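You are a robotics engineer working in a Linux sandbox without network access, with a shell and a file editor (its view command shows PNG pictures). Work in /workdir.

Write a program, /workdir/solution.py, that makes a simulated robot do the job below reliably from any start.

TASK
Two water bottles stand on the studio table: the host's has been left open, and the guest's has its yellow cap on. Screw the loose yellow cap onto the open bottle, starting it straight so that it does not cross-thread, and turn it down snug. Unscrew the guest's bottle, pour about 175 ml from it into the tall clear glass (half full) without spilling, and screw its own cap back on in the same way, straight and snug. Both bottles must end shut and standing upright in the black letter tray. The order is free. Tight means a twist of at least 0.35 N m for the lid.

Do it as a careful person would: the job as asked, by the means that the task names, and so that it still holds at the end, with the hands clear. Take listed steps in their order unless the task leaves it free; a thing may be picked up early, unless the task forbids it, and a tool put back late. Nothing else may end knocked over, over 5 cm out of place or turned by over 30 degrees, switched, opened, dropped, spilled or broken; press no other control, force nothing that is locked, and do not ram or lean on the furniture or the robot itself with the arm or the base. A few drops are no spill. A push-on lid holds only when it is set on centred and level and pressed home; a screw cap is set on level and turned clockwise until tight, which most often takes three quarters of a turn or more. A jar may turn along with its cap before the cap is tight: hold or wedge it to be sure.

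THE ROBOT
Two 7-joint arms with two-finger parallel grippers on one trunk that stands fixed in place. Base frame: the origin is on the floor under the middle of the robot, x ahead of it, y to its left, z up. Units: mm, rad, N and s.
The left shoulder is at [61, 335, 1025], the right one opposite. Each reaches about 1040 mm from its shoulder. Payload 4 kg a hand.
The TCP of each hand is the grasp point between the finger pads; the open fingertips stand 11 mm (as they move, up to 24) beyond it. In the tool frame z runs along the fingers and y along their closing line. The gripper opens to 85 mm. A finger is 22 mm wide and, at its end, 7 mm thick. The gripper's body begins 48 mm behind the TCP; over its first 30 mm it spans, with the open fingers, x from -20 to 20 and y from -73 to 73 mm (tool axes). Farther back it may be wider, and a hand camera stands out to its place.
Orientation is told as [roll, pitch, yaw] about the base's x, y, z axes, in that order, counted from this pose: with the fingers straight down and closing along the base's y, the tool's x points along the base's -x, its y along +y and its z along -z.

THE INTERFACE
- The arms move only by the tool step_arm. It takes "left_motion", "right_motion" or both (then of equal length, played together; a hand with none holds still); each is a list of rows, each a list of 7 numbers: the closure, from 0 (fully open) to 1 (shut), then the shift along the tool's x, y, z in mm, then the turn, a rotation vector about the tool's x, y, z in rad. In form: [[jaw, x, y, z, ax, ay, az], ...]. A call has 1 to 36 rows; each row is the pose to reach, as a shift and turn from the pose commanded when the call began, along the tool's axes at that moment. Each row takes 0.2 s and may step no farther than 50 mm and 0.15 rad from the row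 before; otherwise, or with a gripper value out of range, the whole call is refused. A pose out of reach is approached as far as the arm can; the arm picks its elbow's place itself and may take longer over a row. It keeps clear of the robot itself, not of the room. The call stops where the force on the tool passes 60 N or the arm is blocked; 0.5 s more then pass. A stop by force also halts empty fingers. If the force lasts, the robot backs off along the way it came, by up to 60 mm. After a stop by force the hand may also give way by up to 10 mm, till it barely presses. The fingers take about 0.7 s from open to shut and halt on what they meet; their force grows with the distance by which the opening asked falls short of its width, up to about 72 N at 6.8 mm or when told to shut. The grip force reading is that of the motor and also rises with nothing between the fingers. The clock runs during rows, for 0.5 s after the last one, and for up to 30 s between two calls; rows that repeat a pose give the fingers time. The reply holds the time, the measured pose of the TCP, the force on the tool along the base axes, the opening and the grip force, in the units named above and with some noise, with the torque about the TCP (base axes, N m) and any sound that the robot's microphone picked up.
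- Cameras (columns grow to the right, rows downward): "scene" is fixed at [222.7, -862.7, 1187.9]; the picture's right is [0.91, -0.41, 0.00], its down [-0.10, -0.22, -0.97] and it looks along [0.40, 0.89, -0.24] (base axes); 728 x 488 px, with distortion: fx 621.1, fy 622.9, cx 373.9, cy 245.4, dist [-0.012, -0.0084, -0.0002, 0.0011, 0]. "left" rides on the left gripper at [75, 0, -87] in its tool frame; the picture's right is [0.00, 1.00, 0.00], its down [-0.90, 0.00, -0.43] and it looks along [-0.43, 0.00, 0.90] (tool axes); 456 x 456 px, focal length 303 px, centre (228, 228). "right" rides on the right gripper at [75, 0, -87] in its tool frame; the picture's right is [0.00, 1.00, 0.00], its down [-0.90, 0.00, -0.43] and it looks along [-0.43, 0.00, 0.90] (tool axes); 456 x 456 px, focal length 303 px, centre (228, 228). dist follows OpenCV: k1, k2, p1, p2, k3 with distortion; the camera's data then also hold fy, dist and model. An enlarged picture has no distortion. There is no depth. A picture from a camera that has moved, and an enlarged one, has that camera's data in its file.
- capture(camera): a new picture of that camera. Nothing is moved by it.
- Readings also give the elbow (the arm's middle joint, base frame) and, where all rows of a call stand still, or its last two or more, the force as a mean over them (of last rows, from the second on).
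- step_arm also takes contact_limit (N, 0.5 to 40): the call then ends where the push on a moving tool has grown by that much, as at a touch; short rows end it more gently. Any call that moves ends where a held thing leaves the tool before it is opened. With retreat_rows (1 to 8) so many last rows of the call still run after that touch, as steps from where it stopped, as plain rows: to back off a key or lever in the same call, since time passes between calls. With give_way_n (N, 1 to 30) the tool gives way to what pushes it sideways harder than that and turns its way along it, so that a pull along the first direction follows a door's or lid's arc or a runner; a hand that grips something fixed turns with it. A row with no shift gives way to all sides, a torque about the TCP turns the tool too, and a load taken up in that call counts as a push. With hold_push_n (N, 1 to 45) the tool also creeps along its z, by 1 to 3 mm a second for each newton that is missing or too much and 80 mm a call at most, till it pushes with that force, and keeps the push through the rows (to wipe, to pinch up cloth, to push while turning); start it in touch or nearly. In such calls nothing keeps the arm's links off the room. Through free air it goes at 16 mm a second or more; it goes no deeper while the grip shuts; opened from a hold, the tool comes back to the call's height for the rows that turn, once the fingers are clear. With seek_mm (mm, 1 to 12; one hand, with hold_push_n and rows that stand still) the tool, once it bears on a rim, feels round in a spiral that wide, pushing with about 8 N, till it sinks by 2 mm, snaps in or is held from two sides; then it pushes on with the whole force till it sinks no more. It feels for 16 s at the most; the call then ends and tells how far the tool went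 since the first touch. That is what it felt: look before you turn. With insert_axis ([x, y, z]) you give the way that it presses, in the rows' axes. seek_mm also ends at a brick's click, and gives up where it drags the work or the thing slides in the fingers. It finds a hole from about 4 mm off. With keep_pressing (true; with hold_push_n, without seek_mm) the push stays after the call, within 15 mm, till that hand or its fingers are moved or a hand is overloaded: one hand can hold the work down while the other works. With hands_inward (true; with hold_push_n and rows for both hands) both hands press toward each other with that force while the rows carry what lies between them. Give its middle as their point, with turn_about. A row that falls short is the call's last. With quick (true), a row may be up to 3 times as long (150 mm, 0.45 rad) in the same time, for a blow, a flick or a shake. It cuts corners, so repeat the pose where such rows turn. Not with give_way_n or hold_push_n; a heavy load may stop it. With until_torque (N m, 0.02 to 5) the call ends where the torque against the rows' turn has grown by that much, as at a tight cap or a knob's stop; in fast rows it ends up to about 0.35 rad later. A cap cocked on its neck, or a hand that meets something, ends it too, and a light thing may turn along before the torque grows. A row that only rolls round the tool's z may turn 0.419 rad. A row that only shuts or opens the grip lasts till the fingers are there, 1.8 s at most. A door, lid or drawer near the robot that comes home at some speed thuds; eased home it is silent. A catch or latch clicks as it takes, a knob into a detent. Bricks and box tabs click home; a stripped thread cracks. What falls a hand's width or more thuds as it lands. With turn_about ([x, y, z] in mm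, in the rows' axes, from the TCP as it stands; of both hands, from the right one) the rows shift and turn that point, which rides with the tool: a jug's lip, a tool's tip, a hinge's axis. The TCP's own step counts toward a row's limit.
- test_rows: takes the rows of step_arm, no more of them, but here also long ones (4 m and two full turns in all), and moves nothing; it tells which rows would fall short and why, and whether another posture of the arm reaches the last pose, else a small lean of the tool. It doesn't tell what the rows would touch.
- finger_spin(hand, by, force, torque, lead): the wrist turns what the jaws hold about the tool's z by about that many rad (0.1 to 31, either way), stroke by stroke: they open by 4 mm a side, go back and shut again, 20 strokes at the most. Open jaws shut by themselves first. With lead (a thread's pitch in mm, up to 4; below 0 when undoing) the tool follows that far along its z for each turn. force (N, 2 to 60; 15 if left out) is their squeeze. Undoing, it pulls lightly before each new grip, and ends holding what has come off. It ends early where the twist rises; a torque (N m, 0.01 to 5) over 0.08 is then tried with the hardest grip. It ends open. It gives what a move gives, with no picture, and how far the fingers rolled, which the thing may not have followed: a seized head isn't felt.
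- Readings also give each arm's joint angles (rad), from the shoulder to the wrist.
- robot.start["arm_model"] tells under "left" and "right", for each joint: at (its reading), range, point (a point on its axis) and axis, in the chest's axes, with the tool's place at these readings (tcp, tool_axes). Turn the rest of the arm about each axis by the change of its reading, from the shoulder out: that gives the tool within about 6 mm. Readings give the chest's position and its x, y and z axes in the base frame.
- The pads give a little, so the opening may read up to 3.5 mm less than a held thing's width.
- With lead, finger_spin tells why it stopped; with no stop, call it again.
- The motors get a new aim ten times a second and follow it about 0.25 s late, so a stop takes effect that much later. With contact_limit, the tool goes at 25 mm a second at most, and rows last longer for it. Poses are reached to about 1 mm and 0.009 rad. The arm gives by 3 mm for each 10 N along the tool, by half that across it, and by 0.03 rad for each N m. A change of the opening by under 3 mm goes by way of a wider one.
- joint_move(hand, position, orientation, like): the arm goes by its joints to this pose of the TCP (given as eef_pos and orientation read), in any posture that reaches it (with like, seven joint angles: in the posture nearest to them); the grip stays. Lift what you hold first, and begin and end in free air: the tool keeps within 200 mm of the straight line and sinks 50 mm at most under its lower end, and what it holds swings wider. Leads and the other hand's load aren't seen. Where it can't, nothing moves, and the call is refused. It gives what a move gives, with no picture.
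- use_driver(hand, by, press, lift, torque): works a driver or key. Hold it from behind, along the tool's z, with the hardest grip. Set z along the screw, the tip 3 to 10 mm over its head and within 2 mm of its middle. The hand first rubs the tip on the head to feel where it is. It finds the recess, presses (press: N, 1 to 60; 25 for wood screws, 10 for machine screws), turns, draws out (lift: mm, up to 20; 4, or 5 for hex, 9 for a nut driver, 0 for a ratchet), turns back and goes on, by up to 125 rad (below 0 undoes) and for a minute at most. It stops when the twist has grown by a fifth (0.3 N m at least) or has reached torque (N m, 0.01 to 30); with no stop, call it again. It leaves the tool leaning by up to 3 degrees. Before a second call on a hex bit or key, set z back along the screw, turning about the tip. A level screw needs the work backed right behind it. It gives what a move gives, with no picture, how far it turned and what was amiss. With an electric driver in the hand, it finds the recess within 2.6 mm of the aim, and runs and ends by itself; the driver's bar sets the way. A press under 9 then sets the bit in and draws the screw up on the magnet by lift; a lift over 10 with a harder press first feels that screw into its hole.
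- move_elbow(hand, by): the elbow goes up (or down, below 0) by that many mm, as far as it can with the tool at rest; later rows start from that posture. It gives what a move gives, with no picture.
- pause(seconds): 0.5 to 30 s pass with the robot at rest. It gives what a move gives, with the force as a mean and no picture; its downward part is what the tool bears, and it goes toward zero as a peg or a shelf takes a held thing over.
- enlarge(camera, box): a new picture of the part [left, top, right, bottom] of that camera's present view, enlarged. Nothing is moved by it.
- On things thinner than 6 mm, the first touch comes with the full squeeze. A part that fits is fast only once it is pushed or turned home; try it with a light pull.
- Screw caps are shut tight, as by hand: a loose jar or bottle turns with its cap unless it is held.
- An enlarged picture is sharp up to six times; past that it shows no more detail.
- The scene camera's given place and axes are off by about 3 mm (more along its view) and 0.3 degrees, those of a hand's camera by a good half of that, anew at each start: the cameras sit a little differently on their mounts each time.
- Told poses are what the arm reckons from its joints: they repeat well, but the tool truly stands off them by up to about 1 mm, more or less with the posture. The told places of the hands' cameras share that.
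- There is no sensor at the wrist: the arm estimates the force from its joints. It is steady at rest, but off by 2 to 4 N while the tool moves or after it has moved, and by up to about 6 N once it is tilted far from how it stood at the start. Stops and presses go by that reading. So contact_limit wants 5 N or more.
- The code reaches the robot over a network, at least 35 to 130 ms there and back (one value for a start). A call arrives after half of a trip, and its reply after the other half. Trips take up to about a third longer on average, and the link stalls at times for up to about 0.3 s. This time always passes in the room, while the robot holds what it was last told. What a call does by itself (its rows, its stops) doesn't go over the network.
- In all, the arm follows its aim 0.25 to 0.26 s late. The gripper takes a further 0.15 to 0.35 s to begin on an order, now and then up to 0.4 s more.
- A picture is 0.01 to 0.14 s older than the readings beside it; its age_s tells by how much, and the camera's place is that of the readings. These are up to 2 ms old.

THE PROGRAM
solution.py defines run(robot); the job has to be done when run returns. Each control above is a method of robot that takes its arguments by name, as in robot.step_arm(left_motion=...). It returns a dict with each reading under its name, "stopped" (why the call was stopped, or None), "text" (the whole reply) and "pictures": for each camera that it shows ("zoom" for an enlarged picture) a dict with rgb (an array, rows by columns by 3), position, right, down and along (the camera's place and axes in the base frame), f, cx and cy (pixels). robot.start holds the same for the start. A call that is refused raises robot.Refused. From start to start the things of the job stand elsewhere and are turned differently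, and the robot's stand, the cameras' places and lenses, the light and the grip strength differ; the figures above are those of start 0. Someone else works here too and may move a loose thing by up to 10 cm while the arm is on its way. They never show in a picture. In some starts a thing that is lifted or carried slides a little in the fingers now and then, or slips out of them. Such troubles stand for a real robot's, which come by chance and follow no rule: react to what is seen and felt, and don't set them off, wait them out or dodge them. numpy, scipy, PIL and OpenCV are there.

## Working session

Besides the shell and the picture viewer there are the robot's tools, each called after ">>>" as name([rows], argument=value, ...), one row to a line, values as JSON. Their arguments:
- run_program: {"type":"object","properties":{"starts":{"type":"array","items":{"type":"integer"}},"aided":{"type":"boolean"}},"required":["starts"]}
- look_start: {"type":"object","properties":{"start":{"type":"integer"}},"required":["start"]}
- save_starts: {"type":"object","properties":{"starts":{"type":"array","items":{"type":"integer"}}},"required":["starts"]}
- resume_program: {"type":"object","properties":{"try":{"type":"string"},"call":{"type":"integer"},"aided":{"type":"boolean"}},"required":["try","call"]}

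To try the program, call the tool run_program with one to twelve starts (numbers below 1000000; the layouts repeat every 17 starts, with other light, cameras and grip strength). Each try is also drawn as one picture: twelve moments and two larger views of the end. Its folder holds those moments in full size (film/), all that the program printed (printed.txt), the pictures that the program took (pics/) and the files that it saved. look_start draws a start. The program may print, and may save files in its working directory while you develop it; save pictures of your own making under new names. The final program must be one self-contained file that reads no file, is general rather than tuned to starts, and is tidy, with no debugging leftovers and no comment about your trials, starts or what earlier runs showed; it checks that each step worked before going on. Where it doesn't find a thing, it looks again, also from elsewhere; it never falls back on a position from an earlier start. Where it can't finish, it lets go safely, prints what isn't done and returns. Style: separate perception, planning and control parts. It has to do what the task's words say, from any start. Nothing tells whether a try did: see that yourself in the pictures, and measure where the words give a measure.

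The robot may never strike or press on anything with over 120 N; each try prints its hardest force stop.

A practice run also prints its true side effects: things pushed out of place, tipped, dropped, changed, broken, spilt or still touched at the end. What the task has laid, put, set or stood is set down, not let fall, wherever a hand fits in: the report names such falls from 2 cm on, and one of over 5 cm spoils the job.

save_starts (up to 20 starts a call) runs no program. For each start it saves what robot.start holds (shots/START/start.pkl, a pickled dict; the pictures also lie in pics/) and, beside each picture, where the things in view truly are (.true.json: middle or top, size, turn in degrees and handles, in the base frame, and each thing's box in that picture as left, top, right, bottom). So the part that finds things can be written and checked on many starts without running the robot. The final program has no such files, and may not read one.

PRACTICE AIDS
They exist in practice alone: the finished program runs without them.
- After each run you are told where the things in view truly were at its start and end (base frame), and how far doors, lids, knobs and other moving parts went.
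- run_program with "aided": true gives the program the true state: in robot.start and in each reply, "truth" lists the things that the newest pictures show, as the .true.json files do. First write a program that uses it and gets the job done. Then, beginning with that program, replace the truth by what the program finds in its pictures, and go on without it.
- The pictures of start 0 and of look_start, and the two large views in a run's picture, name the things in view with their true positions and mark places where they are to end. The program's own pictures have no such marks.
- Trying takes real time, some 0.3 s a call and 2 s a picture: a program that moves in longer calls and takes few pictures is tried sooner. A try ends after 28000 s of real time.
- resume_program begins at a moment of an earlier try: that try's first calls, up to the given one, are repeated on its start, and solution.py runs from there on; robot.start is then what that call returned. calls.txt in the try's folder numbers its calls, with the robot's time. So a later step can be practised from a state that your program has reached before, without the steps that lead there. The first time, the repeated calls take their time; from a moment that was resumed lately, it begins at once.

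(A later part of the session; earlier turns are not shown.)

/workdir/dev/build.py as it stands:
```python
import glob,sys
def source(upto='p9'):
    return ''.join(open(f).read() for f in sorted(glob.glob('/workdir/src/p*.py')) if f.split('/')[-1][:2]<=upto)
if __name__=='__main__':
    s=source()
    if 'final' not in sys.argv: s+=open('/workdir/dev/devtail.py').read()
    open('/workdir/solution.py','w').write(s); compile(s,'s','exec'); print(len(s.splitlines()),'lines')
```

```bash
cd /workdir; cat src/p5*.py
```

```text
# ---------------------------------------------------------------- control

OPEN, ROUND_BODY, ROUND_CAP, LOOSE_ON_CAP, SHUT = 0.0, 0.1, 0.42, 0.53, 0.97
ON_BODY, ON_CAP, HARD_ON_CAP = 0.39, 0.71, 0.73
BODY_WIDTHS, CAP_WIDTHS = (54.5, 66.0), (28.5, 35.0)
BETWEEN_PADS = np.array([1, 0, 1])     # the tool's axes along which a held thing can slide
MOST_LEAN = deg(10)
REFERENCE = np.diag([-1.0, 1.0, -1.0])


@dataclass(eq=False)
class Thing:
    """A cap or a bottle, known by its yellow part, and where it last stood."""
    name: str
    shape: tuple
    foot: np.ndarray = None
    lost: bool = False          # it may have fallen since it was last gripped
    axis: np.ndarray = None     # how it lies, if it is a cap that has fallen


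@dataclass
class Load:
    """How a held thing sits in the hand, in the tool's axes."""
    thing: Thing
    by_body: bool
    yaw: float                  # the hand's heading when it gripped
    foot: np.ndarray
    axes: np.ndarray
    misfit: np.ndarray = 0.0    # how far its yellow part looks off when it is in its place
    slid: np.ndarray = 0.0
    lean: float = 0.0

    @property
    def shape(self):
        return OPEN_NECK if self.by_body else self.thing.shape

    def has_slid(self, distance):
        return np.linalg.norm(self.slid) > distance

    def follow(self, shift):
        """Account for a shift of the yellow part: a body slides along itself and swings about the grip."""
        self.slid = self.slid + shift
        if not self.by_body:
            self.foot = self.foot + shift
            return
        across, _, along = shift @ self.axes
        lean = np.clip(self.lean + across / (shape_middle(OPEN_NECK) - BODY_GRIP), -MOST_LEAN, MOST_LEAN)
        swing = turn(self.axes[:, 1], lean - self.lean)
        self.foot = swing @ (self.foot + along * self.axes[:, 2])
        self.axes, self.lean = swing @ self.axes, lean


def ease(rows):
    """Shares of a way that starts and ends slowly and is nowhere faster than one of `rows` rows."""
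    count = int(rows * np.pi / 2) + 1
    return (1 - np.cos(np.pi * np.arange(1, count + 1) / count)) / 2


class Hand:
    """One arm with its gripper and camera."""

    def __init__(self, robot, side, readings):
        self.robot, self.side, self.readings = robot, side, readings
        self.jaw = OPEN
        self.load = None
        self.at_rest = False
        self.eye = Eye(robot, self)

    def read(self, name):
        return np.array(self.readings[f"{self.side}_{name}"], float)

    @property
    def position(self):
        return self.read("eef_pos")

    @property
    def frame(self):
        return Rotation.from_euler("xyz", self.read("orientation")).as_matrix() @ REFERENCE

    @property
    def yaw(self):
        return wrap(bearing((0, 0), self.frame[:, 1]) + np.pi / 2)

    @property
    def sideways(self):
        return self.frame[2, 2] > -0.5

    # Moving

    def call(self, control, **arguments):
        """Use a control of the robot; returns why it stopped early, or None."""
        reply = getattr(self.robot, control)(**arguments)
        self.readings.update(reply)
        self.at_rest = control == "pause"
        if self.load and self.read("grip_force") < 8:
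            thing = self.load.thing
            thing.foot, thing.lost, self.load = at_height(self.load_foot, TABLE), True, None
            raise Trouble(f"the {thing.name} slipped out of the {self.side} hand")
        return reply["stopped"]

    def pause(self, seconds):
        self.call("pause", seconds=seconds)

    def settle(self):
        if not self.at_rest:
            self.pause(0.5)

    def play(self, poses, **options):
        """Pass through poses, one to a row; returns why the hand stopped early, or None."""
        position, frame = self.position, self.frame
        for first in range(0, len(poses), 36):
            rows, spin = [], np.zeros(3)
            for target, axes in poses[first:first + 36]:
                short = Rotation.from_matrix(frame.T @ axes).as_rotvec()
                long = short - 2 * np.pi * short / max(np.linalg.norm(short), 1e-9)
                spin = min(short, long, key=lambda way: np.linalg.norm(way - spin))
                rows.append([self.jaw, *map(float, frame.T @ (target - position)), *map(float, spin)])
            stopped = self.call("step_arm", **{f"{self.side}_motion": rows}, **options)
            if stopped:
                return stopped
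            position, frame = target, axes
        return None

    def check_arrival(self, position, stopped):
        if stopped or np.linalg.norm(self.position - position) > 8:
            raise Trouble(f"the {self.side} hand did not get through: {stopped or 'out of reach'}")

    def follow(self, poses):
        """Pass through poses, which has to bring the hand to the last one."""
        self.check_arrival(poses[-1][0], self.play(poses))

    def line(self, position, frame, step, eased=True):
        """Poses on the straight way to a pose."""
        start, axes = self.position, self.frame
        spin = Rotation.from_matrix(axes.T @ frame).as_rotvec()
        rows = max(np.linalg.norm(position - start) / step, np.linalg.norm(spin) / 0.14)
        shares = ease(rows) if eased else np.linspace(0, 1, int(rows) + 2)[1:]
        return [(start + share * (position - start), axes @ turn(spin, share)) for share in shares]

    def go(self, position, frame=None):
        frame = self.frame if frame is None else frame
        self.follow(self.line(position, frame, 25 if self.load else 45))

    def go_exactly(self, position, frame):
        for _ in range(3):
            self.go(position, frame)
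            if gap(self.position, position) < 0.4:
                return

    def try_swing(self, position, frame):
        angles = Rotation.from_matrix(frame @ REFERENCE).as_euler("xyz")
        try:
            stopped = self.call("joint_move", hand=self.side, position=position.tolist(),
                                orientation=angles.tolist(),
                                like=posture(self.side, position, frame).tolist())
        except self.robot.Refused:
            return False
        self.check_arrival(position, stopped)
        return True

    def swing(self, position, frame):
        """Go to a pose high above the table, if possible by the joints and with the elbow up."""
        if self.try_swing(position, frame):
            return
        between = at_height((self.position + position) / 2, SAFE_HEIGHT + 40)
        plain = side_frame(bearing(SHOULDERS[self.side], between), deg(75))
        if not (self.try_swing(between, plain) and self.try_swing(position, frame)):
            self.go(position, frame)

    def feel(self, position, frame=None, step=1.5, limit=6):
        """Move gently toward a pose; returns whether the hand met something on the way."""
        frame = self.frame if frame is None else frame
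        return bool(self.play(self.line(position, frame, step, eased=False), contact_limit=limit))

    def creep(self, position, frame):
        """Move to a pose beside or round a thing, where nothing should be met."""
        if self.feel(position, frame, 5, 9) and self.feel(position, frame, 2, 9):
            raise Trouble(f"the {self.side} hand met something on its way in")

    def roll_poses(self, angle, step, rise=0.0):
        """Poses that turn the hand anticlockwise, seen from above, about the thing that it holds."""
        position, frame = self.position, self.frame
        pivot = self.load_foot if self.load else position
        turns = np.linspace(0, angle, int(abs(angle) / step) + 2)[1:]
        return [(pivot + turn(UP, a) @ (position - pivot) + rise * a * UP, turn(UP, a) @ frame)
                for a in turns]

    def withdraw(self):
        """Rise clear of everything, first opening and backing off if nothing is held."""
        if not self.load and self.sideways and self.position[2] < SAFE_HEIGHT - 20:
            self.release(OPEN)
            self.go(self.position - STAND_OFF * heading(self.yaw))
        elif not self.load and self.jaw > LOOSE_ON_CAP:
            self.release(LOOSE_ON_CAP)
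        if self.position[2] < SAFE_HEIGHT - 5:
            straight = at_height(self.position, SAFE_HEIGHT), self.frame
            self.go(*(straight if self.sideways else overhead(self.side, *straight)))

    # Gripping

    def set_jaw(self, jaw):
        if jaw != self.jaw:
            self.jaw = jaw
            self.play([(self.position, self.frame)])

    def release(self, jaw):
        self.load = None
        self.set_jaw(jaw)

    def take(self, thing, jaw):
        """Grip a thing that stands upright between the fingers."""
        self.set_jaw(jaw)
        self.pause(0.5)
        width, (least, most) = self.read("grip_width"), BODY_WIDTHS if self.sideways else CAP_WIDTHS
        if not least < width < most or self.read("grip_force") < 12:
            raise Trouble(f"the {self.side} hand did not get hold of the {thing.name}")
        foot, thing.lost = self.frame.T @ (thing.foot - self.position) * BETWEEN_PADS, False
        self.load = Load(thing, self.sideways, self.yaw, foot, self.frame.T @ upright(self.yaw))

    @property
    def load_foot(self):
        return self.position + self.frame @ self.load.foot

    @property
    def load_axis(self):
        return self.frame @ self.load.axes[:, 2]

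    def sight_load(self):
        """How far the held thing's yellow part looks off its known place; a bottle's body gives."""
        load = self.load
        squash = min(1.0, self.read("grip_width") / (2 * BOTTLE_RADIUS - 1)) if load.by_body else 1.0
        known = load.foot + load.misfit
        view = self.eye.close_in_hand(known + shape_middle(load.shape) * load.axes[:, 2], 64)
        seen = view and fit_held(view, load.shape, known, load.axes * [1, squash, 1])
        if seen is None:
            load.thing.lost = True
            raise Trouble(f"the {load.thing.name} is not to be seen in the {self.side} hand")
        return seen - known

    def learn_load(self):
        """See where a cap sits in the fingers, or how a bottle looks that has not yet been lifted."""
        if self.load.shape is CAP:
            self.load.foot += self.sight_load() * BETWEEN_PADS
        else:
            self.load.misfit = self.sight_load()

    def check_load(self):
        """Look at the held thing and note how it has slid; returns whether it has."""
        load = self.load
        shift = self.sight_load() * BETWEEN_PADS
        doubt = 0.7 if load.shape is CAP else (3.0, 3.0, 6.0 if load.by_body else 3.0)
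        if np.linalg.norm(shift / doubt) < 1:
            return False
        print(f"The {load.thing.name} has slid by {np.linalg.norm(shift):.1f} mm.")
        load.follow(shift)
        return True

    # Carrying

    def pose_for(self, foot, yaw):
        """The pose that puts the held thing upright with its foot at `foot`."""
        frame = upright(yaw) @ self.load.axes.T
        return foot - frame @ self.load.foot, frame

    def carry(self, corners, yaw=None):
        """Take the held thing's foot along a line with corners, turning to `yaw` on the way."""
        points, start = trace([self.load_foot, *corners], 1), self.yaw
        change = 0.0 if yaw is None else wrap(yaw - start)
        if self.load_axis[2] < np.cos(deg(2)):
            self.go(*self.pose_for(points[0], start))
        self.follow([self.pose_for(points[round(share * (len(points) - 1))], start + share * change)
                     for share in ease(max(len(points) / 22, abs(change) / 0.1))])

    def fly(self, stages):
        for foot, yaw in stages:
            self.carry([foot], yaw)

    def set_down(self, foot):
        """Lower the held thing until it stands at `foot`."""
        self.carry([foot + 25 * UP])
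        self.check_load()
        self.carry([foot + 7 * UP])
        for _ in range(3):
            if self.feel(*self.pose_for(foot - 9 * UP, self.yaw)) and self.load_foot[2] < foot[2] + 5:
                self.load.thing.foot = at_height(self.load_foot, foot[2])
                return
        raise Trouble(f"the {self.load.thing.name} did not come to stand")

    def feel_down(self, floor):
        """Lower the held thing by touch alone, however it may hang, and let go of it."""
        goal = self.position + (floor - 9 - self.load_foot[2]) * UP
        if self.feel(goal, step=3):
            self.feel(goal, step=1)
        if self.load_foot[2] > floor + 45:
            raise Trouble(f"something is in the way of the {self.load.thing.name}")
        self.load.thing.foot = at_height(self.load_foot, floor)
        self.release(OPEN if self.sideways else ROUND_CAP)

    # Loose caps

    def grip_cap(self, cap):
        """Grip a cap that lies flat close under the open fingers."""
        self.creep(cap.foot + CAP_GRIP * UP, top_frame(self.yaw))
        self.take(cap, ON_CAP)

    def lay_cap(self, place, yaw):
        """Lay the held cap down; the fingers stay round it."""
        self.withdraw()
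        self.swing(at_height(place, SAFE_HEIGHT), top_frame(yaw))
        self.carry([place + 25 * UP])
        self.feel_down(place[2])

    def move_cap(self, cap, place, yaw):
        self.grip_cap(cap)
        cap.lost = True
        self.lay_cap(place, yaw)

    def topple(self, cap, way):
        """Push a cap over that stands on its edge close under the fingers."""
        height = (FINGERTIP + CAP_RADIUS + 7) * UP
        self.set_jaw(SHUT)
        self.go(cap.foot - 26 * way + height + 20 * UP)
        self.creep(cap.foot - 26 * way + height, self.frame)
        self.feel(cap.foot + 3 * way + height, step=2)
        self.go(self.position + 30 * UP)
        cap.foot = cap.foot + 20 * way

    def roll_over(self, place):
        """Turn a cap over that lies flat between the open fingers: onto its edge, then onto its face."""
        yaw = self.yaw
        for start, end in ((CAP_HEIGHT / 2, CAP_RADIUS), (CAP_RADIUS, CAP_HEIGHT / 2)):
            lying, raised, pressed = (quarter_turn(place + height * UP, yaw, end < start)
                                      for height in (start, 32, end - 7))
            self.go(lying[0][0] + 4 * UP, lying[0][1])
            self.creep(*lying[0])
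            self.set_jaw(ON_CAP)
            self.go(*raised[0])
            self.follow(raised[1:])
            if not self.feel(*pressed[-1]):
                raise Trouble("the cap did not come down on the table")
            self.set_jaw(LOOSE_ON_CAP)
            self.follow(quarter_turn(place + (end + 5) * UP, yaw, end < start)[:5:-1])
```

```bash
cd /workdir; cat src/p6*.py | head -330
```

```text
SURVEY_AREA = ((250.0, -650.0), (880.0, 720.0))
THREAD_LEAD = 4.0 / (2 * np.pi)
HALF_ROLL = 2.6     # how far the right wrist rolls to either side
SNUG, TIGHT_ENOUGH = 0.56, 0.42     # N m: the twist aimed at, and the least that is accepted
ATTEMPTS = 5


class Job:
    """What is known of the table, and the steps of the job."""

    def __init__(self, robot):
        readings = dict(robot.start)
        self.mishaps = (Trouble, robot.Refused)
        self.left, self.right = (Hand(robot, side, readings) for side in ("left", "right"))
        self.host = Thing("host's bottle", OPEN_NECK)
        self.guest = Thing("guest's bottle", SHUT_NECK)
        self.caps = {self.host: Thing("host's cap", CAP), self.guest: Thing("guest's cap", CAP)}
        self.tray = self.glass = self.cap_place = None
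        self.served = self.calibrated = False
        self.snug = {self.guest}

    # Finding things

    def floor_at(self, point):
        return TRAY_FLOOR if self.tray and self.tray.contains(point) else TABLE

    def obstacles(self, *apart_from):
        standing = [b.foot for b in (self.host, self.guest) if b not in apart_from]
        return [foot for foot in (*standing, self.glass) if foot is not None]

    def in_tray(self, bottle):
        return self.tray.contains(bottle.foot, BOTTLE_RADIUS + 5)

    def rest(self, hand):
        pose = rest_pose(hand.side, self.tray)
        if np.linalg.norm(hand.position - pose[0]) > 10:
            hand.withdraw()
            hand.swing(*pose)

    def measure(self, hand, thing, place, is_new=False):
        """Note where exactly a thing stands that a hand sees at about `place`; returns whether it does."""
        place = at_height(place, self.floor_at(place))
        if thing.shape is CAP and thing.lost:
            least_support = 0.4 if self.tray.contains(place) else 0.7   # the tray holds no other yellow
            foot, thing.axis = hand.eye.measure_fallen_cap(place, least_support) or (None, None)
        else:
            foot = hand.eye.measure(thing.shape, place, check_top=is_new)
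        if foot is not None:
            thing.foot = at_height(foot, self.floor_at(foot))
        return foot is not None

    def spot(self, hand, thing, view=None):
        """Look for a thing from where the hand is, first at its last place; returns whether it is seen."""
        if thing.foot is not None and self.measure(hand, thing, thing.foot):
            return True
        others = [b.foot for b in (self.host, self.guest) if b is not thing and b.foot is not None]
        places = yellow_candidates(view or hand.eye.wide(), thing.shape, others)
        if thing.foot is not None:
            places.sort(key=lambda place: gap(place, thing.foot))
        return any(self.measure(hand, thing, place, is_new=True) for place in places[:3])

    def look_round(self, thing):
        """Take both hands from lookout to lookout until one of them sees a thing."""
        self.put_back()
        hands = (self.left, self.right) if thing.foot[1] > 0 else (self.right, self.left)
        for hand in hands:
            self.rest(hand)
        for hand in hands:
            for pose in lookouts(hand.side):
                hand.swing(*pose)
                if self.spot(hand, thing):
                    self.rest(hand)
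                    return
            self.rest(hand)
        raise Trouble(f"the {thing.name} is nowhere to be seen")

    def home_in(self, hand, thing, pose_over):
        """Bring a hand over a thing until a look from there finds it where it was expected."""
        for _ in range(5):
            expected = thing.foot
            hand.swing(*pose_over(expected))
            if not self.spot(hand, thing):
                self.look_round(thing)
            elif gap(thing.foot, expected) < 12:
                return
            print(f"The {thing.name} is {gap(thing.foot, expected):.0f} mm from where it was.")
        raise Trouble(f"the {thing.name} does not stay in its place")

    def survey(self):
        """Find the bottles, the loose cap, the tray and the glass."""
        things, views = (self.host, self.guest, self.caps[self.host]), []
        for index in range(len(lookouts("left"))):
            for hand in (self.left, self.right):
                (hand.go if index else hand.swing)(*lookouts(hand.side)[index])
                views.append(hand.eye.wide())
                for thing in things:
                    if thing.foot is None:
                        self.spot(hand, thing, views[-1])
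            if index == 0:
                continue
            if self.tray is None:
                self.tray = locate_tray(views, *SURVEY_AREA, deg(np.arange(-45, 45.1, 1.5)))
            if self.tray and all(thing.foot is not None for thing in things) and self.pick_glass(views):
                self.cap_place = self.caps[self.host].foot
                return
        raise Trouble("not everything that the job needs is in sight")

    def look_into(self, place, reach):
        """Let the empty left hand look down into what may be the glass; returns whether it is."""
        if place[1] < 100:
            self.rest(self.right)
        self.left.swing(*aim(at_height(place - [70, 0, 0], SAFE_HEIGHT + 20), place + GLASS_HEIGHT * UP))
        foot = self.left.eye.measure_glass(place, reach)
        if foot is not None:
            self.glass = foot
        return foot is not None

    def pick_glass(self, views):
        """Try the places that look most like the glass in some views."""
        bottles = [self.host.foot, self.guest.foot]
        places = [foot for score, foot in glass_candidates(views, *SURVEY_AREA, 1.5)
                  if score > 0.15 and room([foot], 0, bottles) > 20 and not self.tray.contains(foot)]
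        return any(self.look_into(place, 12) for place in places[:3])

    def find_glass(self):
        """Make sure of the glass's place with the empty left hand."""
        if self.look_into(self.glass, 25):
            return
        views = []
        for pose in lookouts("left"):
            self.left.swing(*pose)
            views.append(self.left.eye.wide())
            if len(views) > 1 and self.pick_glass(views):
                return
        raise Trouble("the glass is nowhere to be seen")

    def check_tray(self):
        """Let the resting right hand look at the tray again; returns whether it has been moved."""
        old = self.tray
        tray = locate_tray([self.right.eye.wide()], old.centre[:2] - 350, old.centre[:2] + 350,
                           old.yaw + deg(np.arange(-30, 30.1, 1.5)))
        if tray and (gap(tray.centre, old.centre) > 12 or abs(tray.yaw - old.yaw) > deg(4)):
            print("The tray has been moved.")
            self.tray = tray
        return self.tray is not old

    # Holding and carrying bottles

    def hold(self, bottle):
        """Grip a standing bottle's body with the left hand."""
        hand = self.left
        hand.release(OPEN)
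        self.home_in(hand, bottle, lambda foot: hold_poses(foot, plan_hold(foot, self.obstacles(bottle)))[0])
        hand.go(*hold_poses(bottle.foot, hand.yaw)[1])
        self.close_on(bottle)

    def close_on(self, bottle):
        """Centre the open left hand on the bottle that stands before or in it, and grip."""
        hand = self.left
        if not self.measure(hand, bottle, bottle.foot):
            raise Trouble(f"the {bottle.name} is not in front of the left hand")
        hand.creep(*hold_poses(bottle.foot, hand.yaw)[2])
        hand.take(bottle, ON_BODY)
        hand.learn_load()

    def regrip(self, bottle):
        """Let a bottle that has just been set down find its own upright, and hold it again."""
        self.left.release(ROUND_BODY)
        self.left.pause(0.7)
        self.close_on(bottle)

    def hold_by_cap(self, bottle):
        """Grip a shut bottle's cap from above with the left hand."""
        hand, height = self.left, CAP_SEAT + CAP_GRIP - 2
        hand.release(ROUND_CAP)
        self.home_in(hand, bottle, lambda foot: (at_height(foot, SAFE_HEIGHT - 20), top_frame(0)))
        hand.go(bottle.foot + (height + 35) * UP, top_frame(0))
        if not self.measure(hand, bottle, bottle.foot):
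            raise Trouble(f"the {bottle.name} is not under the left hand")
        hand.creep(bottle.foot + height * UP, top_frame(0))
        hand.take(bottle, HARD_ON_CAP)
        hand.learn_load()

    def lift(self, bottle):
        """Raise the held bottle a little and see that it has come along."""
        hand = self.left
        hand.carry([at_height(hand.load_foot, LOW_CARRY)])
        hand.check_load()
        if hand.load.has_slid(14 if hand.load.by_body else 6):
            raise Trouble(f"the {bottle.name} is sliding out of the left hand")

    def carry_over(self, foot, yaw):
        """Bring the lifted bottle over a place, round or above whatever stands in the way."""
        hand, bottle = self.left, self.left.load.thing
        here, obstacles = hand.load_foot, self.obstacles(bottle)
        if here[2] > POUR_CARRY - 20:
            bottles = [place for place in obstacles if place is not self.glass]
            hand.fly(plan_flight((here, hand.yaw), (at_height(foot, POUR_CARRY), yaw), bottles))
            return
        route = plan_route(here, foot, (hand.yaw, yaw), self.tray, obstacles, hand.load.by_body)
        if abs(route[0][2] - here[2]) > 10:
            hand.carry(route[:1])
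        hand.carry(route[1:], yaw)

    def put_in_tray(self, bottle):
        """Carry the lifted bottle to a place in the tray where both hands can work on it."""
        hand, wish = self.left, (50, -100) if bottle is self.host else (0, 60)
        fallen = [cap.foot for cap in self.caps.values() if cap.lost]
        for _ in range(3):
            foot, yaw = plan_spot(self.tray, wish, self.obstacles(bottle), fallen)
            self.carry_over(foot, yaw if hand.load.by_body else hand.yaw)
            if not self.check_tray():
                hand.set_down(foot)
                return
        raise Trouble("the tray does not stay in its place")

    def hold_in_tray(self, bottle):
        """End with the bottle standing in the tray and the left hand round it."""
        hand = self.left
        if hand.load:
            return
        self.rest(self.right)
        self.check_tray()
        if bottle.lost:
            self.look_round(bottle)
        by_cap = top_slack("left", bottle.foot, (980, SAFE_HEIGHT - 20)) > 0.1
        if not self.in_tray(bottle) and bottle.shape is SHUT_NECK and by_cap:
            self.find_glass()
            self.hold_by_cap(bottle)
            self.lift(bottle)
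            self.put_in_tray(bottle)
            hand.release(ROUND_CAP)
            hand.withdraw()
        if bottle is self.guest:
            self.find_glass()
        self.hold(bottle)
        if not self.in_tray(bottle):
            self.lift(bottle)
            self.put_in_tray(bottle)
            self.regrip(bottle)

    def put_back(self):
        """Stand what the left hand holds where it last stood, and let go."""
        hand = self.left
        if hand.load:
            foot = hand.load.thing.foot
            if gap(hand.load_foot, foot) > 25:
                self.carry_over(foot, hand.load.yaw)
            hand.feel_down(foot[2])
        hand.withdraw()

    # Caps

    def sight_neck(self, bottle):
        """Where a bottle's foot seems to be when the right hand looks at its neck from above."""
        foot = self.right.eye.measure(bottle.shape, bottle.foot)
        if foot is None:
            raise Trouble(f"the neck of the {bottle.name} cannot be made out")
        return foot

    def measure_neck(self, bottle):
        """Note where a bottle stands; a neck that has been squeezed looks farther off than it is."""
        foot, floor = self.sight_neck(bottle), bottle.foot[2]
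        sight = foot + shape_middle(bottle.shape) * UP - self.right.eye.position
        bottle.foot = at_height(foot + sight * max(floor - foot[2], 0) / sight[2], floor)

    def calibrate(self, bottle):
        """Find where the right camera truly sits, from two looks at a neck with the wrist rolled."""
        hand = self.right
        first, first_frame = self.sight_neck(bottle), hand.frame
        hand.follow(hand.roll_poses(-HALF_ROLL, 0.14))
        second = self.sight_neck(bottle)
        error = np.linalg.solve((first_frame - hand.frame)[:2, :2], (first - second)[:2])
        if np.linalg.norm(error) > 6:
            raise Trouble(f"two looks at the {bottle.name} do not agree")
        hand.eye.place -= [*error, bottle.foot[2] - (first[2] + second[2]) / 2]
        self.calibrated = True

    def come_over(self, hand, cap):
        """Bring an open hand close above a lying cap and measure the cap from there."""
        hand.release(ROUND_CAP)
        self.home_in(hand, cap, lambda foot: overhead(
            hand.side, foot, top_frame(plan_cap_pick(hand.side, foot, self.tray, self.obstacles()))))
        hand.go(cap.foot + (CAP_GRIP + 45) * UP, top_frame(hand.yaw))
        if not self.measure(hand, cap, cap.foot):
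            raise Trouble(f"the {cap.name} is not under the {hand.side} hand")

    def put_cap_aside(self):
        """Lay a cap that the right hand still holds where the loose cap lay."""
        hand, place = self.right, self.cap_place
        if hand.load:
            hand.lay_cap(place, plan_cap_pick(hand.side, place, self.tray, self.obstacles()))
            hand.withdraw()

    def make_room(self, hand, cap):
        """Move the bottle away that keeps a hand from a fallen cap, if one does."""
        bottle = min((self.host, self.guest), key=lambda bottle: gap(bottle.foot, cap.foot))
        cost, _ = min(cap_pick_options(hand.side, cap.foot, self.tray, self.obstacles()))
        if cost == np.inf and gap(bottle.foot, cap.foot) < 115:
            self.hold(bottle)
            self.lift(bottle)
            self.put_in_tray(bottle)
            self.put_back()
            self.rest(self.left)

    def retrieve(self, cap):
        """Find a cap that has fallen and get it to lie upright, with the right hand close above it."""
        self.put_back()
        for _ in range(5):
            self.rest(self.left)
            self.rest(self.right)
            if not self.spot(self.right, cap):
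                self.look_round(cap)
            hand = self.right if top_slack("right", cap.foot, [TABLE + 100]) > 0.1 else self.left
            self.make_room(hand, cap)
            self.come_over(hand, cap)
            if abs(cap.axis[2]) < 0.5:
                hand.topple(cap, plan_topple(cap.foot, cap.axis, self.tray, self.obstacles()))
            elif hand is self.left:
                hand.move_cap(cap, *plan_handover(self.tray, self.obstacles()))
            elif cap.axis[2] < 0:
                hand.move_cap(cap, *plan_turn_over(self.cap_place, self.tray, self.obstacles()))
                hand.roll_over(cap.foot)
            else:
                return
        raise Trouble(f"the {cap.name} will not lie upright")

    def pick_cap(self, cap):
```

```bash
cd /workdir; cat src/p6*.py | tail -n +331
```

```text
        """Pick a lying cap up with the right hand."""
        hand = self.right
        if cap.lost:
            self.retrieve(cap)
        else:
            self.come_over(hand, cap)
            self.cap_place = cap.foot
        hand.grip_cap(cap)
        hand.learn_load()
        hand.go(hand.position + 15 * UP)
        hand.check_load()
        if hand.load.has_slid(4):
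            hand.feel_down(cap.foot[2])
            raise Trouble(f"the {cap.name} was sliding out of the right hand")
        hand.withdraw()

    def fetch_cap(self, bottle):
        """Get the held bottle's cap into the right hand, from its neck or from where it lies."""
        hand = self.right
        yaw = bearing(SHOULDERS["right"], bottle.foot) - HALF_ROLL * self.calibrated
        hand.release(ROUND_CAP)
        hand.swing(bottle.foot + (CAP_SEAT + CAP_GRIP + HOVER) * UP, top_frame(yaw))
        self.left.release(ROUND_BODY)
        capped = yellow_on_top(hand.eye.close(bottle.foot + MOUTH_HEIGHT * UP, 64), bottle.foot)
        askew = capped and bottle not in self.snug
        if not self.calibrated:
            self.calibrate(bottle)
        if not askew:
            self.measure_neck(bottle)
        self.left.take(bottle, ON_BODY)
        if capped:
            self.unscrew(bottle)
        if askew:
            self.put_cap_aside()
        if not hand.load:
            hand.withdraw()
            self.pick_cap(self.caps[bottle])

    def grip_on_neck(self, bottle, roll, jaw):
        """Roll the opened right hand round the cap on a neck, and grip it level and centred."""
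        hand, cap = self.right, self.caps[bottle]
        cap.foot = at_height(bottle.foot, hand.load_foot[2])
        hand.release(LOOSE_ON_CAP)
        hand.go(cap.foot + CAP_GRIP * UP, top_frame(hand.yaw))
        if roll:
            hand.follow(hand.roll_poses(roll, 0.14))
        hand.take(cap, jaw)

    def unscrew(self, bottle):
        """Take the cap off the held bottle with the right hand, which hovers over it."""
        hand, cap = self.right, self.caps[bottle]
        frame, cap.foot = top_frame(hand.yaw), bottle.foot + CAP_SEAT * UP
        hand.go(cap.foot + (CAP_GRIP + 20) * UP, frame)
        hand.creep(cap.foot + CAP_GRIP * UP, frame)
        hand.take(cap, HARD_ON_CAP)
        self.snug.discard(bottle)
        bottle.shape = OPEN_NECK
        for _ in range(3):
            hand.follow(hand.roll_poses(0.4, 0.05, THREAD_LEAD))
            hand.follow(hand.roll_poses(2 * HALF_ROLL - 0.4, 0.14, THREAD_LEAD + 0.2))
            if not hand.feel(hand.position + 14 * UP, limit=8):
                break
            self.grip_on_neck(bottle, -2 * HALF_ROLL, HARD_ON_CAP)
        else:
            raise Trouble(f"the cap does not come off the {bottle.name}")
        hand.withdraw()
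        hand.learn_load()

    def lower_cap(self, bottle):
        """Lower the held cap onto the neck under it; returns whether it has gone over the mouth."""
        hand = self.right
        goal = hand.pose_for(bottle.foot + (CAP_SEAT - 3) * UP, hand.yaw)
        return any(hand.feel(*goal, step=1.0) and self.cap_is_on(bottle) for _ in range(2))

    def cap_is_on(self, bottle):
        return self.right.load_foot[2] < bottle.foot[2] + CAP_SEAT + 7

    def seat_cap(self, bottle):
        """Set the held cap level and centred on the neck; the left hand gives the bottle play for that."""
        hand, yaw = self.right, bearing(SHOULDERS["right"], bottle.foot) + HALF_ROLL
        hand.swing(at_height(bottle.foot, SAFE_HEIGHT), top_frame(yaw))
        hand.go(*hand.pose_for(bottle.foot + (CAP_SEAT + HOVER) * UP, yaw))
        self.left.release(ROUND_BODY)
        self.measure_neck(bottle)
        hand.check_load()
        above = bottle.foot + (MOUTH_HEIGHT + 4) * UP
        hand.go(*hand.pose_for(above + 12 * UP, yaw))
        hand.check_load()
        hand.go_exactly(*hand.pose_for(above, yaw))
        on = self.lower_cap(bottle)
        self.left.take(bottle, ON_BODY)
        if not on:
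            hand.play([(hand.position, hand.frame)] * 3, hold_push_n=8, seek_mm=4)
            if not self.cap_is_on(bottle):
                hand.load.thing.lost = True
                raise Trouble(f"the cap does not go onto the {bottle.name}")
        if hand.load.has_slid(1.5):
            self.grip_on_neck(bottle, 0.0, ON_CAP)

    def run_down(self, bottle):
        """Turn the seated cap clockwise to the end of its thread; returns by how much."""
        hand, turned = self.right, 0.0
        for _ in range(3):
            for angle, step in ((4.1, 0.14), (1.2, 0.04)):
                start = hand.yaw
                stopped = hand.play(hand.roll_poses(-angle, step), hold_push_n=6, until_torque=0.45)
                turned += (start - hand.yaw + 0.3) % (2 * np.pi) - 0.3
                if stopped:
                    return turned
            self.grip_on_neck(bottle, 2 * HALF_ROLL, ON_CAP)
        raise Trouble(f"the cap does not take the thread of the {bottle.name}")

    def tighten(self, bottle, idle):
        """Turn the cap on in small steps until it is snug; `idle` is the moment read with no twist."""
        hand = self.right
        hand.pause(0.5)
        idle = (idle + hand.read("moment")[2]) / 2
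        for needed in np.linspace(SNUG, TIGHT_ENOUGH, 20):
            hand.play(hand.roll_poses(-0.014, 0.03))
            hand.pause(0.5)
            twist = hand.read("moment")[2] - idle
            if twist > needed:
                return twist
        raise Trouble(f"the cap of the {bottle.name} does not get snug")

    def open_up(self, bottle):
        """End with the open bottle in the tray and in the left hand, and its cap in the right."""
        hand = self.right
        if hand.load and (hand.load.thing is not self.caps[bottle] or hand.load.thing.lost):
            self.put_cap_aside()
        self.hold_in_tray(bottle)
        if not hand.load:
            self.fetch_cap(bottle)
            self.hold_in_tray(bottle)

    def shut(self, bottle):
        """End with the bottle in the tray under its own cap, snug, and the hands off it."""
        hand = self.right
        self.open_up(bottle)
        self.seat_cap(bottle)
        idle = hand.read("moment")[2]
        turned = self.run_down(bottle)
        if turned < deg(200):
            raise Trouble(f"the cap of the {bottle.name} jams after {np.degrees(turned):.0f} degrees")
        twist = self.tighten(bottle, idle)
        hand.release(LOOSE_ON_CAP)
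        hand.go(bottle.foot + (CAP_SEAT + CAP_GRIP + HOVER) * UP)
        self.left.release(OPEN)
        if hand.eye.measure(SHUT_NECK, bottle.foot, check_top=True) is None:
            raise Trouble(f"the cap of the {bottle.name} does not look straight")
        print(f"The {bottle.name} is shut: {np.degrees(turned):.0f} degrees, {twist:.2f} N m.")
        bottle.shape = SHUT_NECK
        self.snug.add(bottle)
        self.rest(hand)
        self.left.withdraw()

    # Pouring

    def watch_glass(self):
        """Let the right hand look at the glass; returns whether it stands where it was thought to."""
        eye, near = self.right.eye, self.glass
        foot = eye.measure_glass(near)
        if foot is None:
            places = glass_candidates([eye.wide()], near[:2] - 130, near[:2] + 130, 1.5)[:4]
            found = (eye.measure_glass(place, 12) for _, place in places)
            foot = next((foot for foot in found if foot is not None), None)
        if foot is None:
            raise Trouble("the glass is out of sight")
        if gap(foot, near) < 14:
            return True
        print("The glass has been moved.")
        self.glass = foot
        return False

    def bring_to_glass(self, bottle):
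        """Hold the open bottle upright beside the glass's rim; returns the hand's heading."""
        hand = self.left
        self.right.swing(*glass_watch_pose(self.glass, bottle.foot, self.tray))
        self.lift(bottle)
        hand.carry([at_height(hand.load_foot, POUR_CARRY)])
        for _ in range(5):
            stages = plan_pour(hand.load, self.glass, (hand.load_foot, hand.yaw), [self.host.foot])
            hand.fly(stages)
            if not hand.check_load() and self.watch_glass():
                return stages[-1][1]
        raise Trouble("the bottle and the glass do not stay in their places")

    def tilt(self, yaw, end, step):
        """Turn the held bottle over the glass to a tilt, by at most `step` a row."""
        hand = self.left
        start = np.arctan2(hand.load_axis @ heading(yaw + np.pi / 2), hand.load_axis[2])
        hand.go(*pour_pose(hand.load, self.glass, yaw, start))
        hand.follow([pour_pose(hand.load, self.glass, yaw, angle)
                     for angle in np.linspace(start, end, int(abs(end - start) / step) + 2)[1:]])

    def fill_glass(self, yaw):
        """Pour most of the water, see how high it stands, and top it up."""
        eye, middle = self.right.eye, self.glass + GLASS_HEIGHT / 2 * UP
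        before = eye.close(middle, 190)
        glass = locate_glass(before, self.glass, 20)
        if glass is None or gap(glass, self.glass) > 16:
            raise Trouble("the glass is not under the bottle")
        self.tilt(yaw, tilt_for(GLASS_FLOOR) - deg(3), deg(1))
        lag = 0.0
        for goal in (POUR_LEVEL - 40, POUR_LEVEL - 16, POUR_LEVEL, POUR_LEVEL, POUR_LEVEL):
            tilt = tilt_for(goal + lag)
            self.left.check_load()
            self.tilt(yaw, tilt, deg(0.25))
            self.left.pause(5.0)
            expected = level_at(tilt) - lag
            level = water_level(before, eye.close(middle, 190), glass, expected) or expected
            print(f"tilt {np.degrees(tilt):.1f} expected {expected:.1f} level {level:.1f}")
            lag = level_at(tilt) - level
            if level > POUR_LEVEL - 3.5:
                self.served = True
                print(f"The glass holds about {np.pi * GLASS_BORE ** 2 * (level - GLASS_FLOOR) / 1e3:.0f} ml.")
                return
        raise Trouble("the glass does not fill")

    def pour(self, bottle):
        """Pour from the open, held bottle and stand it in the tray again."""
        hand = self.left
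        yaw = self.bring_to_glass(bottle)
        try:
            self.tilt(yaw, READY_TILT, deg(3))
            self.fill_glass(yaw)
        finally:
            if hand.load:
                self.tilt(yaw, READY_TILT, deg(3))
                hand.pause(1.5)
                self.tilt(yaw, 0.0, deg(3))
        self.rest(self.right)
        hand.check_load()
        if self.check_tray():
            self.put_in_tray(bottle)
        else:
            self.carry_over(bottle.foot, hand.load.yaw)
            hand.set_down(bottle.foot)
        self.regrip(bottle)

    # The job

    def cap_host(self):
        if self.host not in self.snug:
            self.shut(self.host)

    def serve_guest(self):
        if not self.served:
            self.open_up(self.guest)
            self.regrip(self.guest)
            self.pour(self.guest)

    def cap_guest(self):
        if self.guest not in self.snug:
            self.shut(self.guest)

    def tidy(self):
        """See that both bottles still stand in the tray, and bring back one that does not."""
        self.put_back()
        self.rest(self.left)
        self.rest(self.right)
        self.check_tray()
        for bottle in (self.host, self.guest):
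            if not self.spot(self.right, bottle):
                self.look_round(bottle)
            if not self.in_tray(bottle):
                self.hold_in_tray(bottle)
                self.put_back()
                self.rest(self.left)

    def recover(self):
        """Bring both hands to where any step can begin; a cap that is free stays in the hand."""
        hand = self.right
        if hand.load and hand.position[2] < SAFE_HEIGHT - 20 and hand.feel(hand.position + 14 * UP, limit=8):
            hand.release(LOOSE_ON_CAP)
        hand.withdraw()
        if self.tray:
            self.rest(hand)
            self.put_back()

    def persist(self, step):
        """Do a step, beginning it anew when something goes wrong; returns whether it got done."""
        for _ in range(ATTEMPTS):
            try:
                step()
                return True
            except self.mishaps as mishap:
                print(f"Trouble: {mishap}.")
            for _ in range(3):
                try:
                    self.recover()
                    break
                except self.mishaps as mishap:
                    print(f"Trouble: {mishap}.")
        return False

    def left_undone(self):
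        undone = [] if self.served else ["the glass is not poured"]
        for bottle in (self.host, self.guest):
            if bottle not in self.snug:
                undone.append(f"the {bottle.name} has not been shut snug")
            if self.tray is None or bottle.foot is None or not self.in_tray(bottle):
                undone.append(f"the {bottle.name} is not in the tray")
        return undone


def run(robot):
    job = Job(robot)
    checked = job.persist(job.survey)
    if checked:
        for step in (job.cap_host, job.serve_guest, job.cap_guest, job.put_cap_aside):
            job.persist(step)
        checked = job.persist(job.tidy)
    undone = job.left_undone() + ["the bottles could not be checked"] * (not checked)
    print("Not done: " + "; ".join(undone) + "." if undone else "The job is done.")
```

```bash
cd /workdir; cat runs/018_start14/printed.txt | head -50; cat dev/lg.sh; cat dev/mk.sh; cat dev/exp_fall.py; cat dev/devtail.py
```

```text
MODE 14 watch
The host's bottle is shut: 273 degrees, 0.57 N m.
The guest's bottle has slid by 5.6 mm.
INJECT after tilt
Trouble: the guest's cap slipped out of the right hand.
Trouble: the right hand met something on its way in.
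Trouble: the right hand met something on its way in.
Trouble: the right hand met something on its way in.
Trouble: the right hand met something on its way in.
Trouble: the right hand met something on its way in.
Trouble: the guest's cap slipped out of the right hand.
Trouble: the guest's bottle is nowhere to be seen.
Trouble: the guest's bottle is nowhere to be seen.
Trouble: the guest's bottle is nowhere to be seen.
Trouble: the host's bottle is nowhere to be seen.
Trouble: the host's bottle is nowhere to be seen.
Trouble: the host's bottle is nowhere to be seen.
Trouble: the host's bottle is nowhere to be seen.
Trouble: the host's bottle is nowhere to be seen.
Not done: the glass is not poured; the guest's bottle has not been shut snug; the bottles could not be checked.
#!/bin/bash
# lg.sh run from to [q]: compact log between call numbers
awk -v a=$2 -v b=$3 '/^[0-9]+ /{n=$1} n>=a&&n<=b' /workdir/runs/$1/log.txt | grep -v '^ *File\|^    [a-z~]\|^ *[~^]\| enlarge$\| capture$' | awk '/fit_yellow/{k++; if(k>2) next} !/fit_yellow/{if(k>2) print "      ..." k " fits"; k=0} {print}' | sed -E 's/^([0-9]+) [^ ]*\/([^ \/]+\/[^ \/]+) /\1 \2 /; s/step_arm //; s/stopped in row ([0-9]+) \([a-z]+ hand\): /r\1 /; s/^      /   /; s/the force on the tool changed.*/touch/; s/pause pause/pause/' | { [ -n "$4" ] && cat || sed -E 's/ q\[[^]]*\]//'; } | cut -c1-150
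#!/bin/bash
# mk.sh "{0:'invert',...}"
cd /workdir/dev; python3 build.py; sed "s/MODES_HERE/$1/" exp_fall.py >> ../solution.py; python3 -c "compile(open('../solution.py').read(),'s','exec')"

_KEYS = {0:446.5,1:429.3,2:353.0,3:436.3,4:413.5,5:439.4,6:367.9,7:350.5,8:435.8,9:419.2,10:445.9,11:405.7,12:342.1,13:455.1,14:437.6,15:432.8,16:355.3}
_MODES = MODES_HERE
_real_run = _run
def _after(cls, name, n, act, cond=lambda *a: True):
    f = getattr(cls, name); c = [0]
    def w(self, *a, **k):
        r = f(self, *a, **k)
        if cond(self, *a):
            c[0] += 1
            if c[0] == n: print('INJECT after', name); act(self)
        return r
    setattr(cls, name, w)
def _before(cls, name, n, act, cond=lambda *a: True):
    f = getattr(cls, name); c = [0]
    def w(self, *a, **k):
        if cond(self, *a):
            c[0] += 1
            if c[0] == n: print('INJECT before', name); act(self)
        return f(self, *a, **k)
    setattr(cls, name, w)
def _drop(hand, jaw=0.3):
    hand.robot.step_arm(**{hand.side + '_motion': [[jaw, 0, 0, 0, 0, 0, 0]] * 3})
    hand.robot.pause(seconds=1.5)
    hand.play([(hand.position, hand.frame)] * 3)
def _in(name): return name in [f.name for f in _tb.extract_stack()]
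def _run(robot):
    s = min(_KEYS, key=lambda k: abs(_KEYS[k] - robot.start['left_eef_pos'][0])); mode = _MODES[s]; print('MODE', s, mode)
    R = lambda h, *a: h.side == 'right'
    if mode in ('invert', 'edge'):
        def flip(job):
            cap = job.caps[job.host]; job.come_over(job.right, cap)
            if mode == 'edge':
                place, yaw = plan_turn_over(job.cap_place, job.tray, job.obstacles()); h = job.right
                h.move_cap(cap, place, yaw); place = cap.foot
                lying, raised, pressed = (quarter_turn(place + z * UP, yaw, False) for z in (6.5, 32, CAP_RADIUS - 7))
                h.go(lying[0][0] + 4 * UP, lying[0][1]); h.creep(*lying[0]); h.set_jaw(ON_CAP); h.go(*raised[0]); h.follow(raised[1:]); h.feel(*pressed[-1]); h.set_jaw(LOOSE_ON_CAP); h.release(ROUND_CAP)
                h.go(h.position + 60 * UP); h.go(h.position + 60 * UP, top_frame(yaw))
            else: job.right.move_cap(cap, *plan_turn_over(job.cap_place, job.tray, job.obstacles())); job.right.roll_over(cap.foot)
            job.right.withdraw(); cap.lost = True; raise Trouble('injected')
        _before(Job, 'pick_cap', 1, flip)
    if mode == 'hover': _before(Hand, 'check_load', 1, _drop, lambda h: _in('seat_cap'))
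    if mode == 'hover2': _before(Hand, 'check_load', 3, _drop, lambda h: _in('seat_cap'))
    if mode == 'high': _after(Hand, 'swing', 1, _drop, lambda h, *a: _in('seat_cap'))
    if mode == 'off': _after(Hand, 'feel', 1, _drop, lambda h, *a: _in('unscrew') and not _in('creep'))
    if mode == 'offhigh': _after(Hand, 'withdraw', 1, _drop, lambda h, *a: _in('unscrew'))
    if mode == 'watch': _after(Job, 'tilt', 3, lambda j: _drop(j.right))
    if mode == 'beside':
        def act(h): h.go(h.position + [-45, -25, -80]); _drop(h)
        _after(Hand, 'swing', 1, act, lambda h, *a: _in('seat_cap'))
    if mode == 'moved':
        def act(j):
            j.host.foot = j.host.foot + [-60, -70, 0]; j.caps[j.host].foot = j.caps[j.host].foot + [20, -90, 0]
            j.guest.foot = j.guest.foot + [80, 40, 0]; j.glass = j.glass + [-70, 60, 0]; j.tray = Tray(j.tray.centre + [30, 60, 0], j.tray.yaw + 0.1)
        _after(Job, 'survey', 1, act)
    if mode == 'glass':
        def act(j): j.glass = j.glass + [60, 60, 0]
        _before(Job, 'bring_to_glass', 1, act)
    if mode == 'late':
        def act(d):
            def f(j):
                t = [j.host, j.caps[j.host], j.guest][d]; t.foot = t.foot + [[-30, -70, 0], [10, -70, 0], [-60, 30, 0]][d]
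            return f
        _after(Job, 'home_in', 1, act(0), lambda j, h, t, *a: t is j.host)
        _after(Job, 'home_in', 1, act(1), lambda j, h, t, *a: t is j.caps[j.host])
        _after(Job, 'home_in', 1, act(2), lambda j, h, t, *a: t is j.guest)
    if mode == 'bottle': _after(Job, 'lift', 1, lambda j: _drop(j.left, 0.1))
    if mode == 'bycap': _after(Job, 'lift', 2, lambda j: _drop(j.left, 0.1))
    if mode in ('far', 'farleft'):
        def put(job):
            h = job.right; p = job.tray.place(60, 20) if mode == 'far' else job.tray.place(0, 40)
            f = top_frame(bearing(SHOULDERS['right'], p) - 1.2); h.swing(*overhead('right', p, f))
            if mode == 'far': h.go(p + 60 * UP, f)
            else: h.go(p + [0, 0, 110], f); h.go(job.tray.place(60, 125) + 75 * UP, turn(heading(bearing(SHOULDERS['right'], p) - np.pi / 2), 0.5) @ f)
            _drop(h)
        _before(Job, 'seat_cap', 1, put)
    if mode == 'swing':
        def act(j): h = j.right; h.go((h.position + at_height(j.host.foot, SAFE_HEIGHT)) / 2); _drop(h)
        _before(Job, 'seat_cap', 1, act)
    _real_run(robot)


# ======== DEV LOGGING (not part of the final program) ========
import time as _time, sys as _sys, traceback as _tb, builtins as _bi
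_log = open('log.txt', 'w'); _T0 = _time.time(); _N = [0]
def _w(s): _log.write(s + '\n'); _log.flush()
def print(*a):
    _w('>>> ' + ' '.join(map(str, a)))
    if not str(a[0]).startswith('tilt'): _bi.print(*a)
def _f(v, n=1): return '[' + ' '.join(f'{x:.{n}f}' for x in np.ravel(v)) + ']'
def _who():
    return '/'.join(f.name for f in _tb.extract_stack()[:-2] if f.name not in ('run', 'call', 'play', 'follow', 'wrapped', '<module>', '<lambda>', 'places') and 'solution' in f.filename)[-60:]
class _Spy:
    def __init__(s, r): s._r = r; s.start = r.start; s.Refused = r.Refused; s.T = {}
    def __getattr__(s, name):
        def wrapped(**k):
            _N[0] += 1; t = _time.time()
            try: r = getattr(s._r, name)(**k)
            except s.Refused as e: _w(f'{_N[0]} {_who()} {name} REFUSED {e} {str(k)[:200]}'); raise
            o = f'{_N[0]} {_who()} {name}'
            if 'time' in r:
                h = k.get('hand') or ('left' if 'left_motion' in k else 'right' if 'right_motion' in k else None)
                for h in ([h] if h else ['left', 'right']):
                    o += f" {h[0].upper()} p{_f(r[h+'_eef_pos'])} F{_f(r[h+'_ft_force'],0)} Mz{r[h+'_moment'][2]:.2f} w{r[h+'_grip_width']} g{r[h+'_grip_force']:.0f}"
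                    if name != 'pause': o += f" q{_f(r[h+'_joint angles'])}"
                o += f" t{r['time']:.0f}/{_time.time()-_T0:.0f}"
                if r['stopped']: o += ' STOP ' + r['stopped'][:150]
                ex = {a: b for a, b in r.items() if 'joints allow' not in a and not a.startswith(('left_', 'right_', 'chest', 'stopped')) and a not in ('text', 'time', 'truth', 'pictures')}
                if ex: o += f' EXTRA {ex}'
            _w(o)
            for t in r.get('truth', []):
                if t['name'] in ('water bottle', 'lid', 'tall glass', 'letter tray'):
                    key = (t['name'], tuple(t['centre']), t['tilt'])
                    if key not in s.T: s.T[key] = 1; _w(f"      TRUE {t['name']} {t['centre']} tilt {t['tilt']} yaw {t['yaw']}")
            return r
        return wrapped
def _trace(name, fmt):
    f = globals()[name]
    def wrapped(*a, **k):
        r = f(*a, **k); _w(f'      {name} ' + fmt(r, *a)); return r
    globals()[name] = wrapped
_trace("fit_yellow", lambda r, v, sh, foot, *a: f"{len(sh)} {_f(r[0])} d{_f(r[0]-foot)} sup {r[1]:.2f}")
_trace('glass_candidates', lambda r, *a: ' '.join(f'{s:.2f}{_f(p[:2],0)}' for s, p in r[:3]))
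_trace('locate_tray', lambda r, *a: f'{_f(r.centre)} {np.degrees(r.yaw):.1f}' if r else 'None')
_trace('cheapest', lambda r, o, what: f'{what}: {r}'.replace('\n', ''))
np.set_printoptions(precision=2, suppress=True, linewidth=200)
_run = run
def run(robot):
    try: _run(_Spy(robot))
    except Exception: _w(_tb.format_exc()); _bi.print(_tb.format_exc()[-400:])
    _w(f'END wall {_time.time()-_T0:.0f}')
```

```bash
cd /workdir; ls runs | tail -30
```

```text
016_start207
016_start208
016_start3
016_start5
016_start7
016_start8
017_start0
017_start1
017_start10
017_start11
017_start12
017_start13
017_start14
017_start15
017_start16
017_start2
017_start6
017_start9
018_start0
018_start1
018_start10
018_start11
018_start12
018_start13
018_start14
018_start15
018_start16
018_start2
018_start6
018_start9
```

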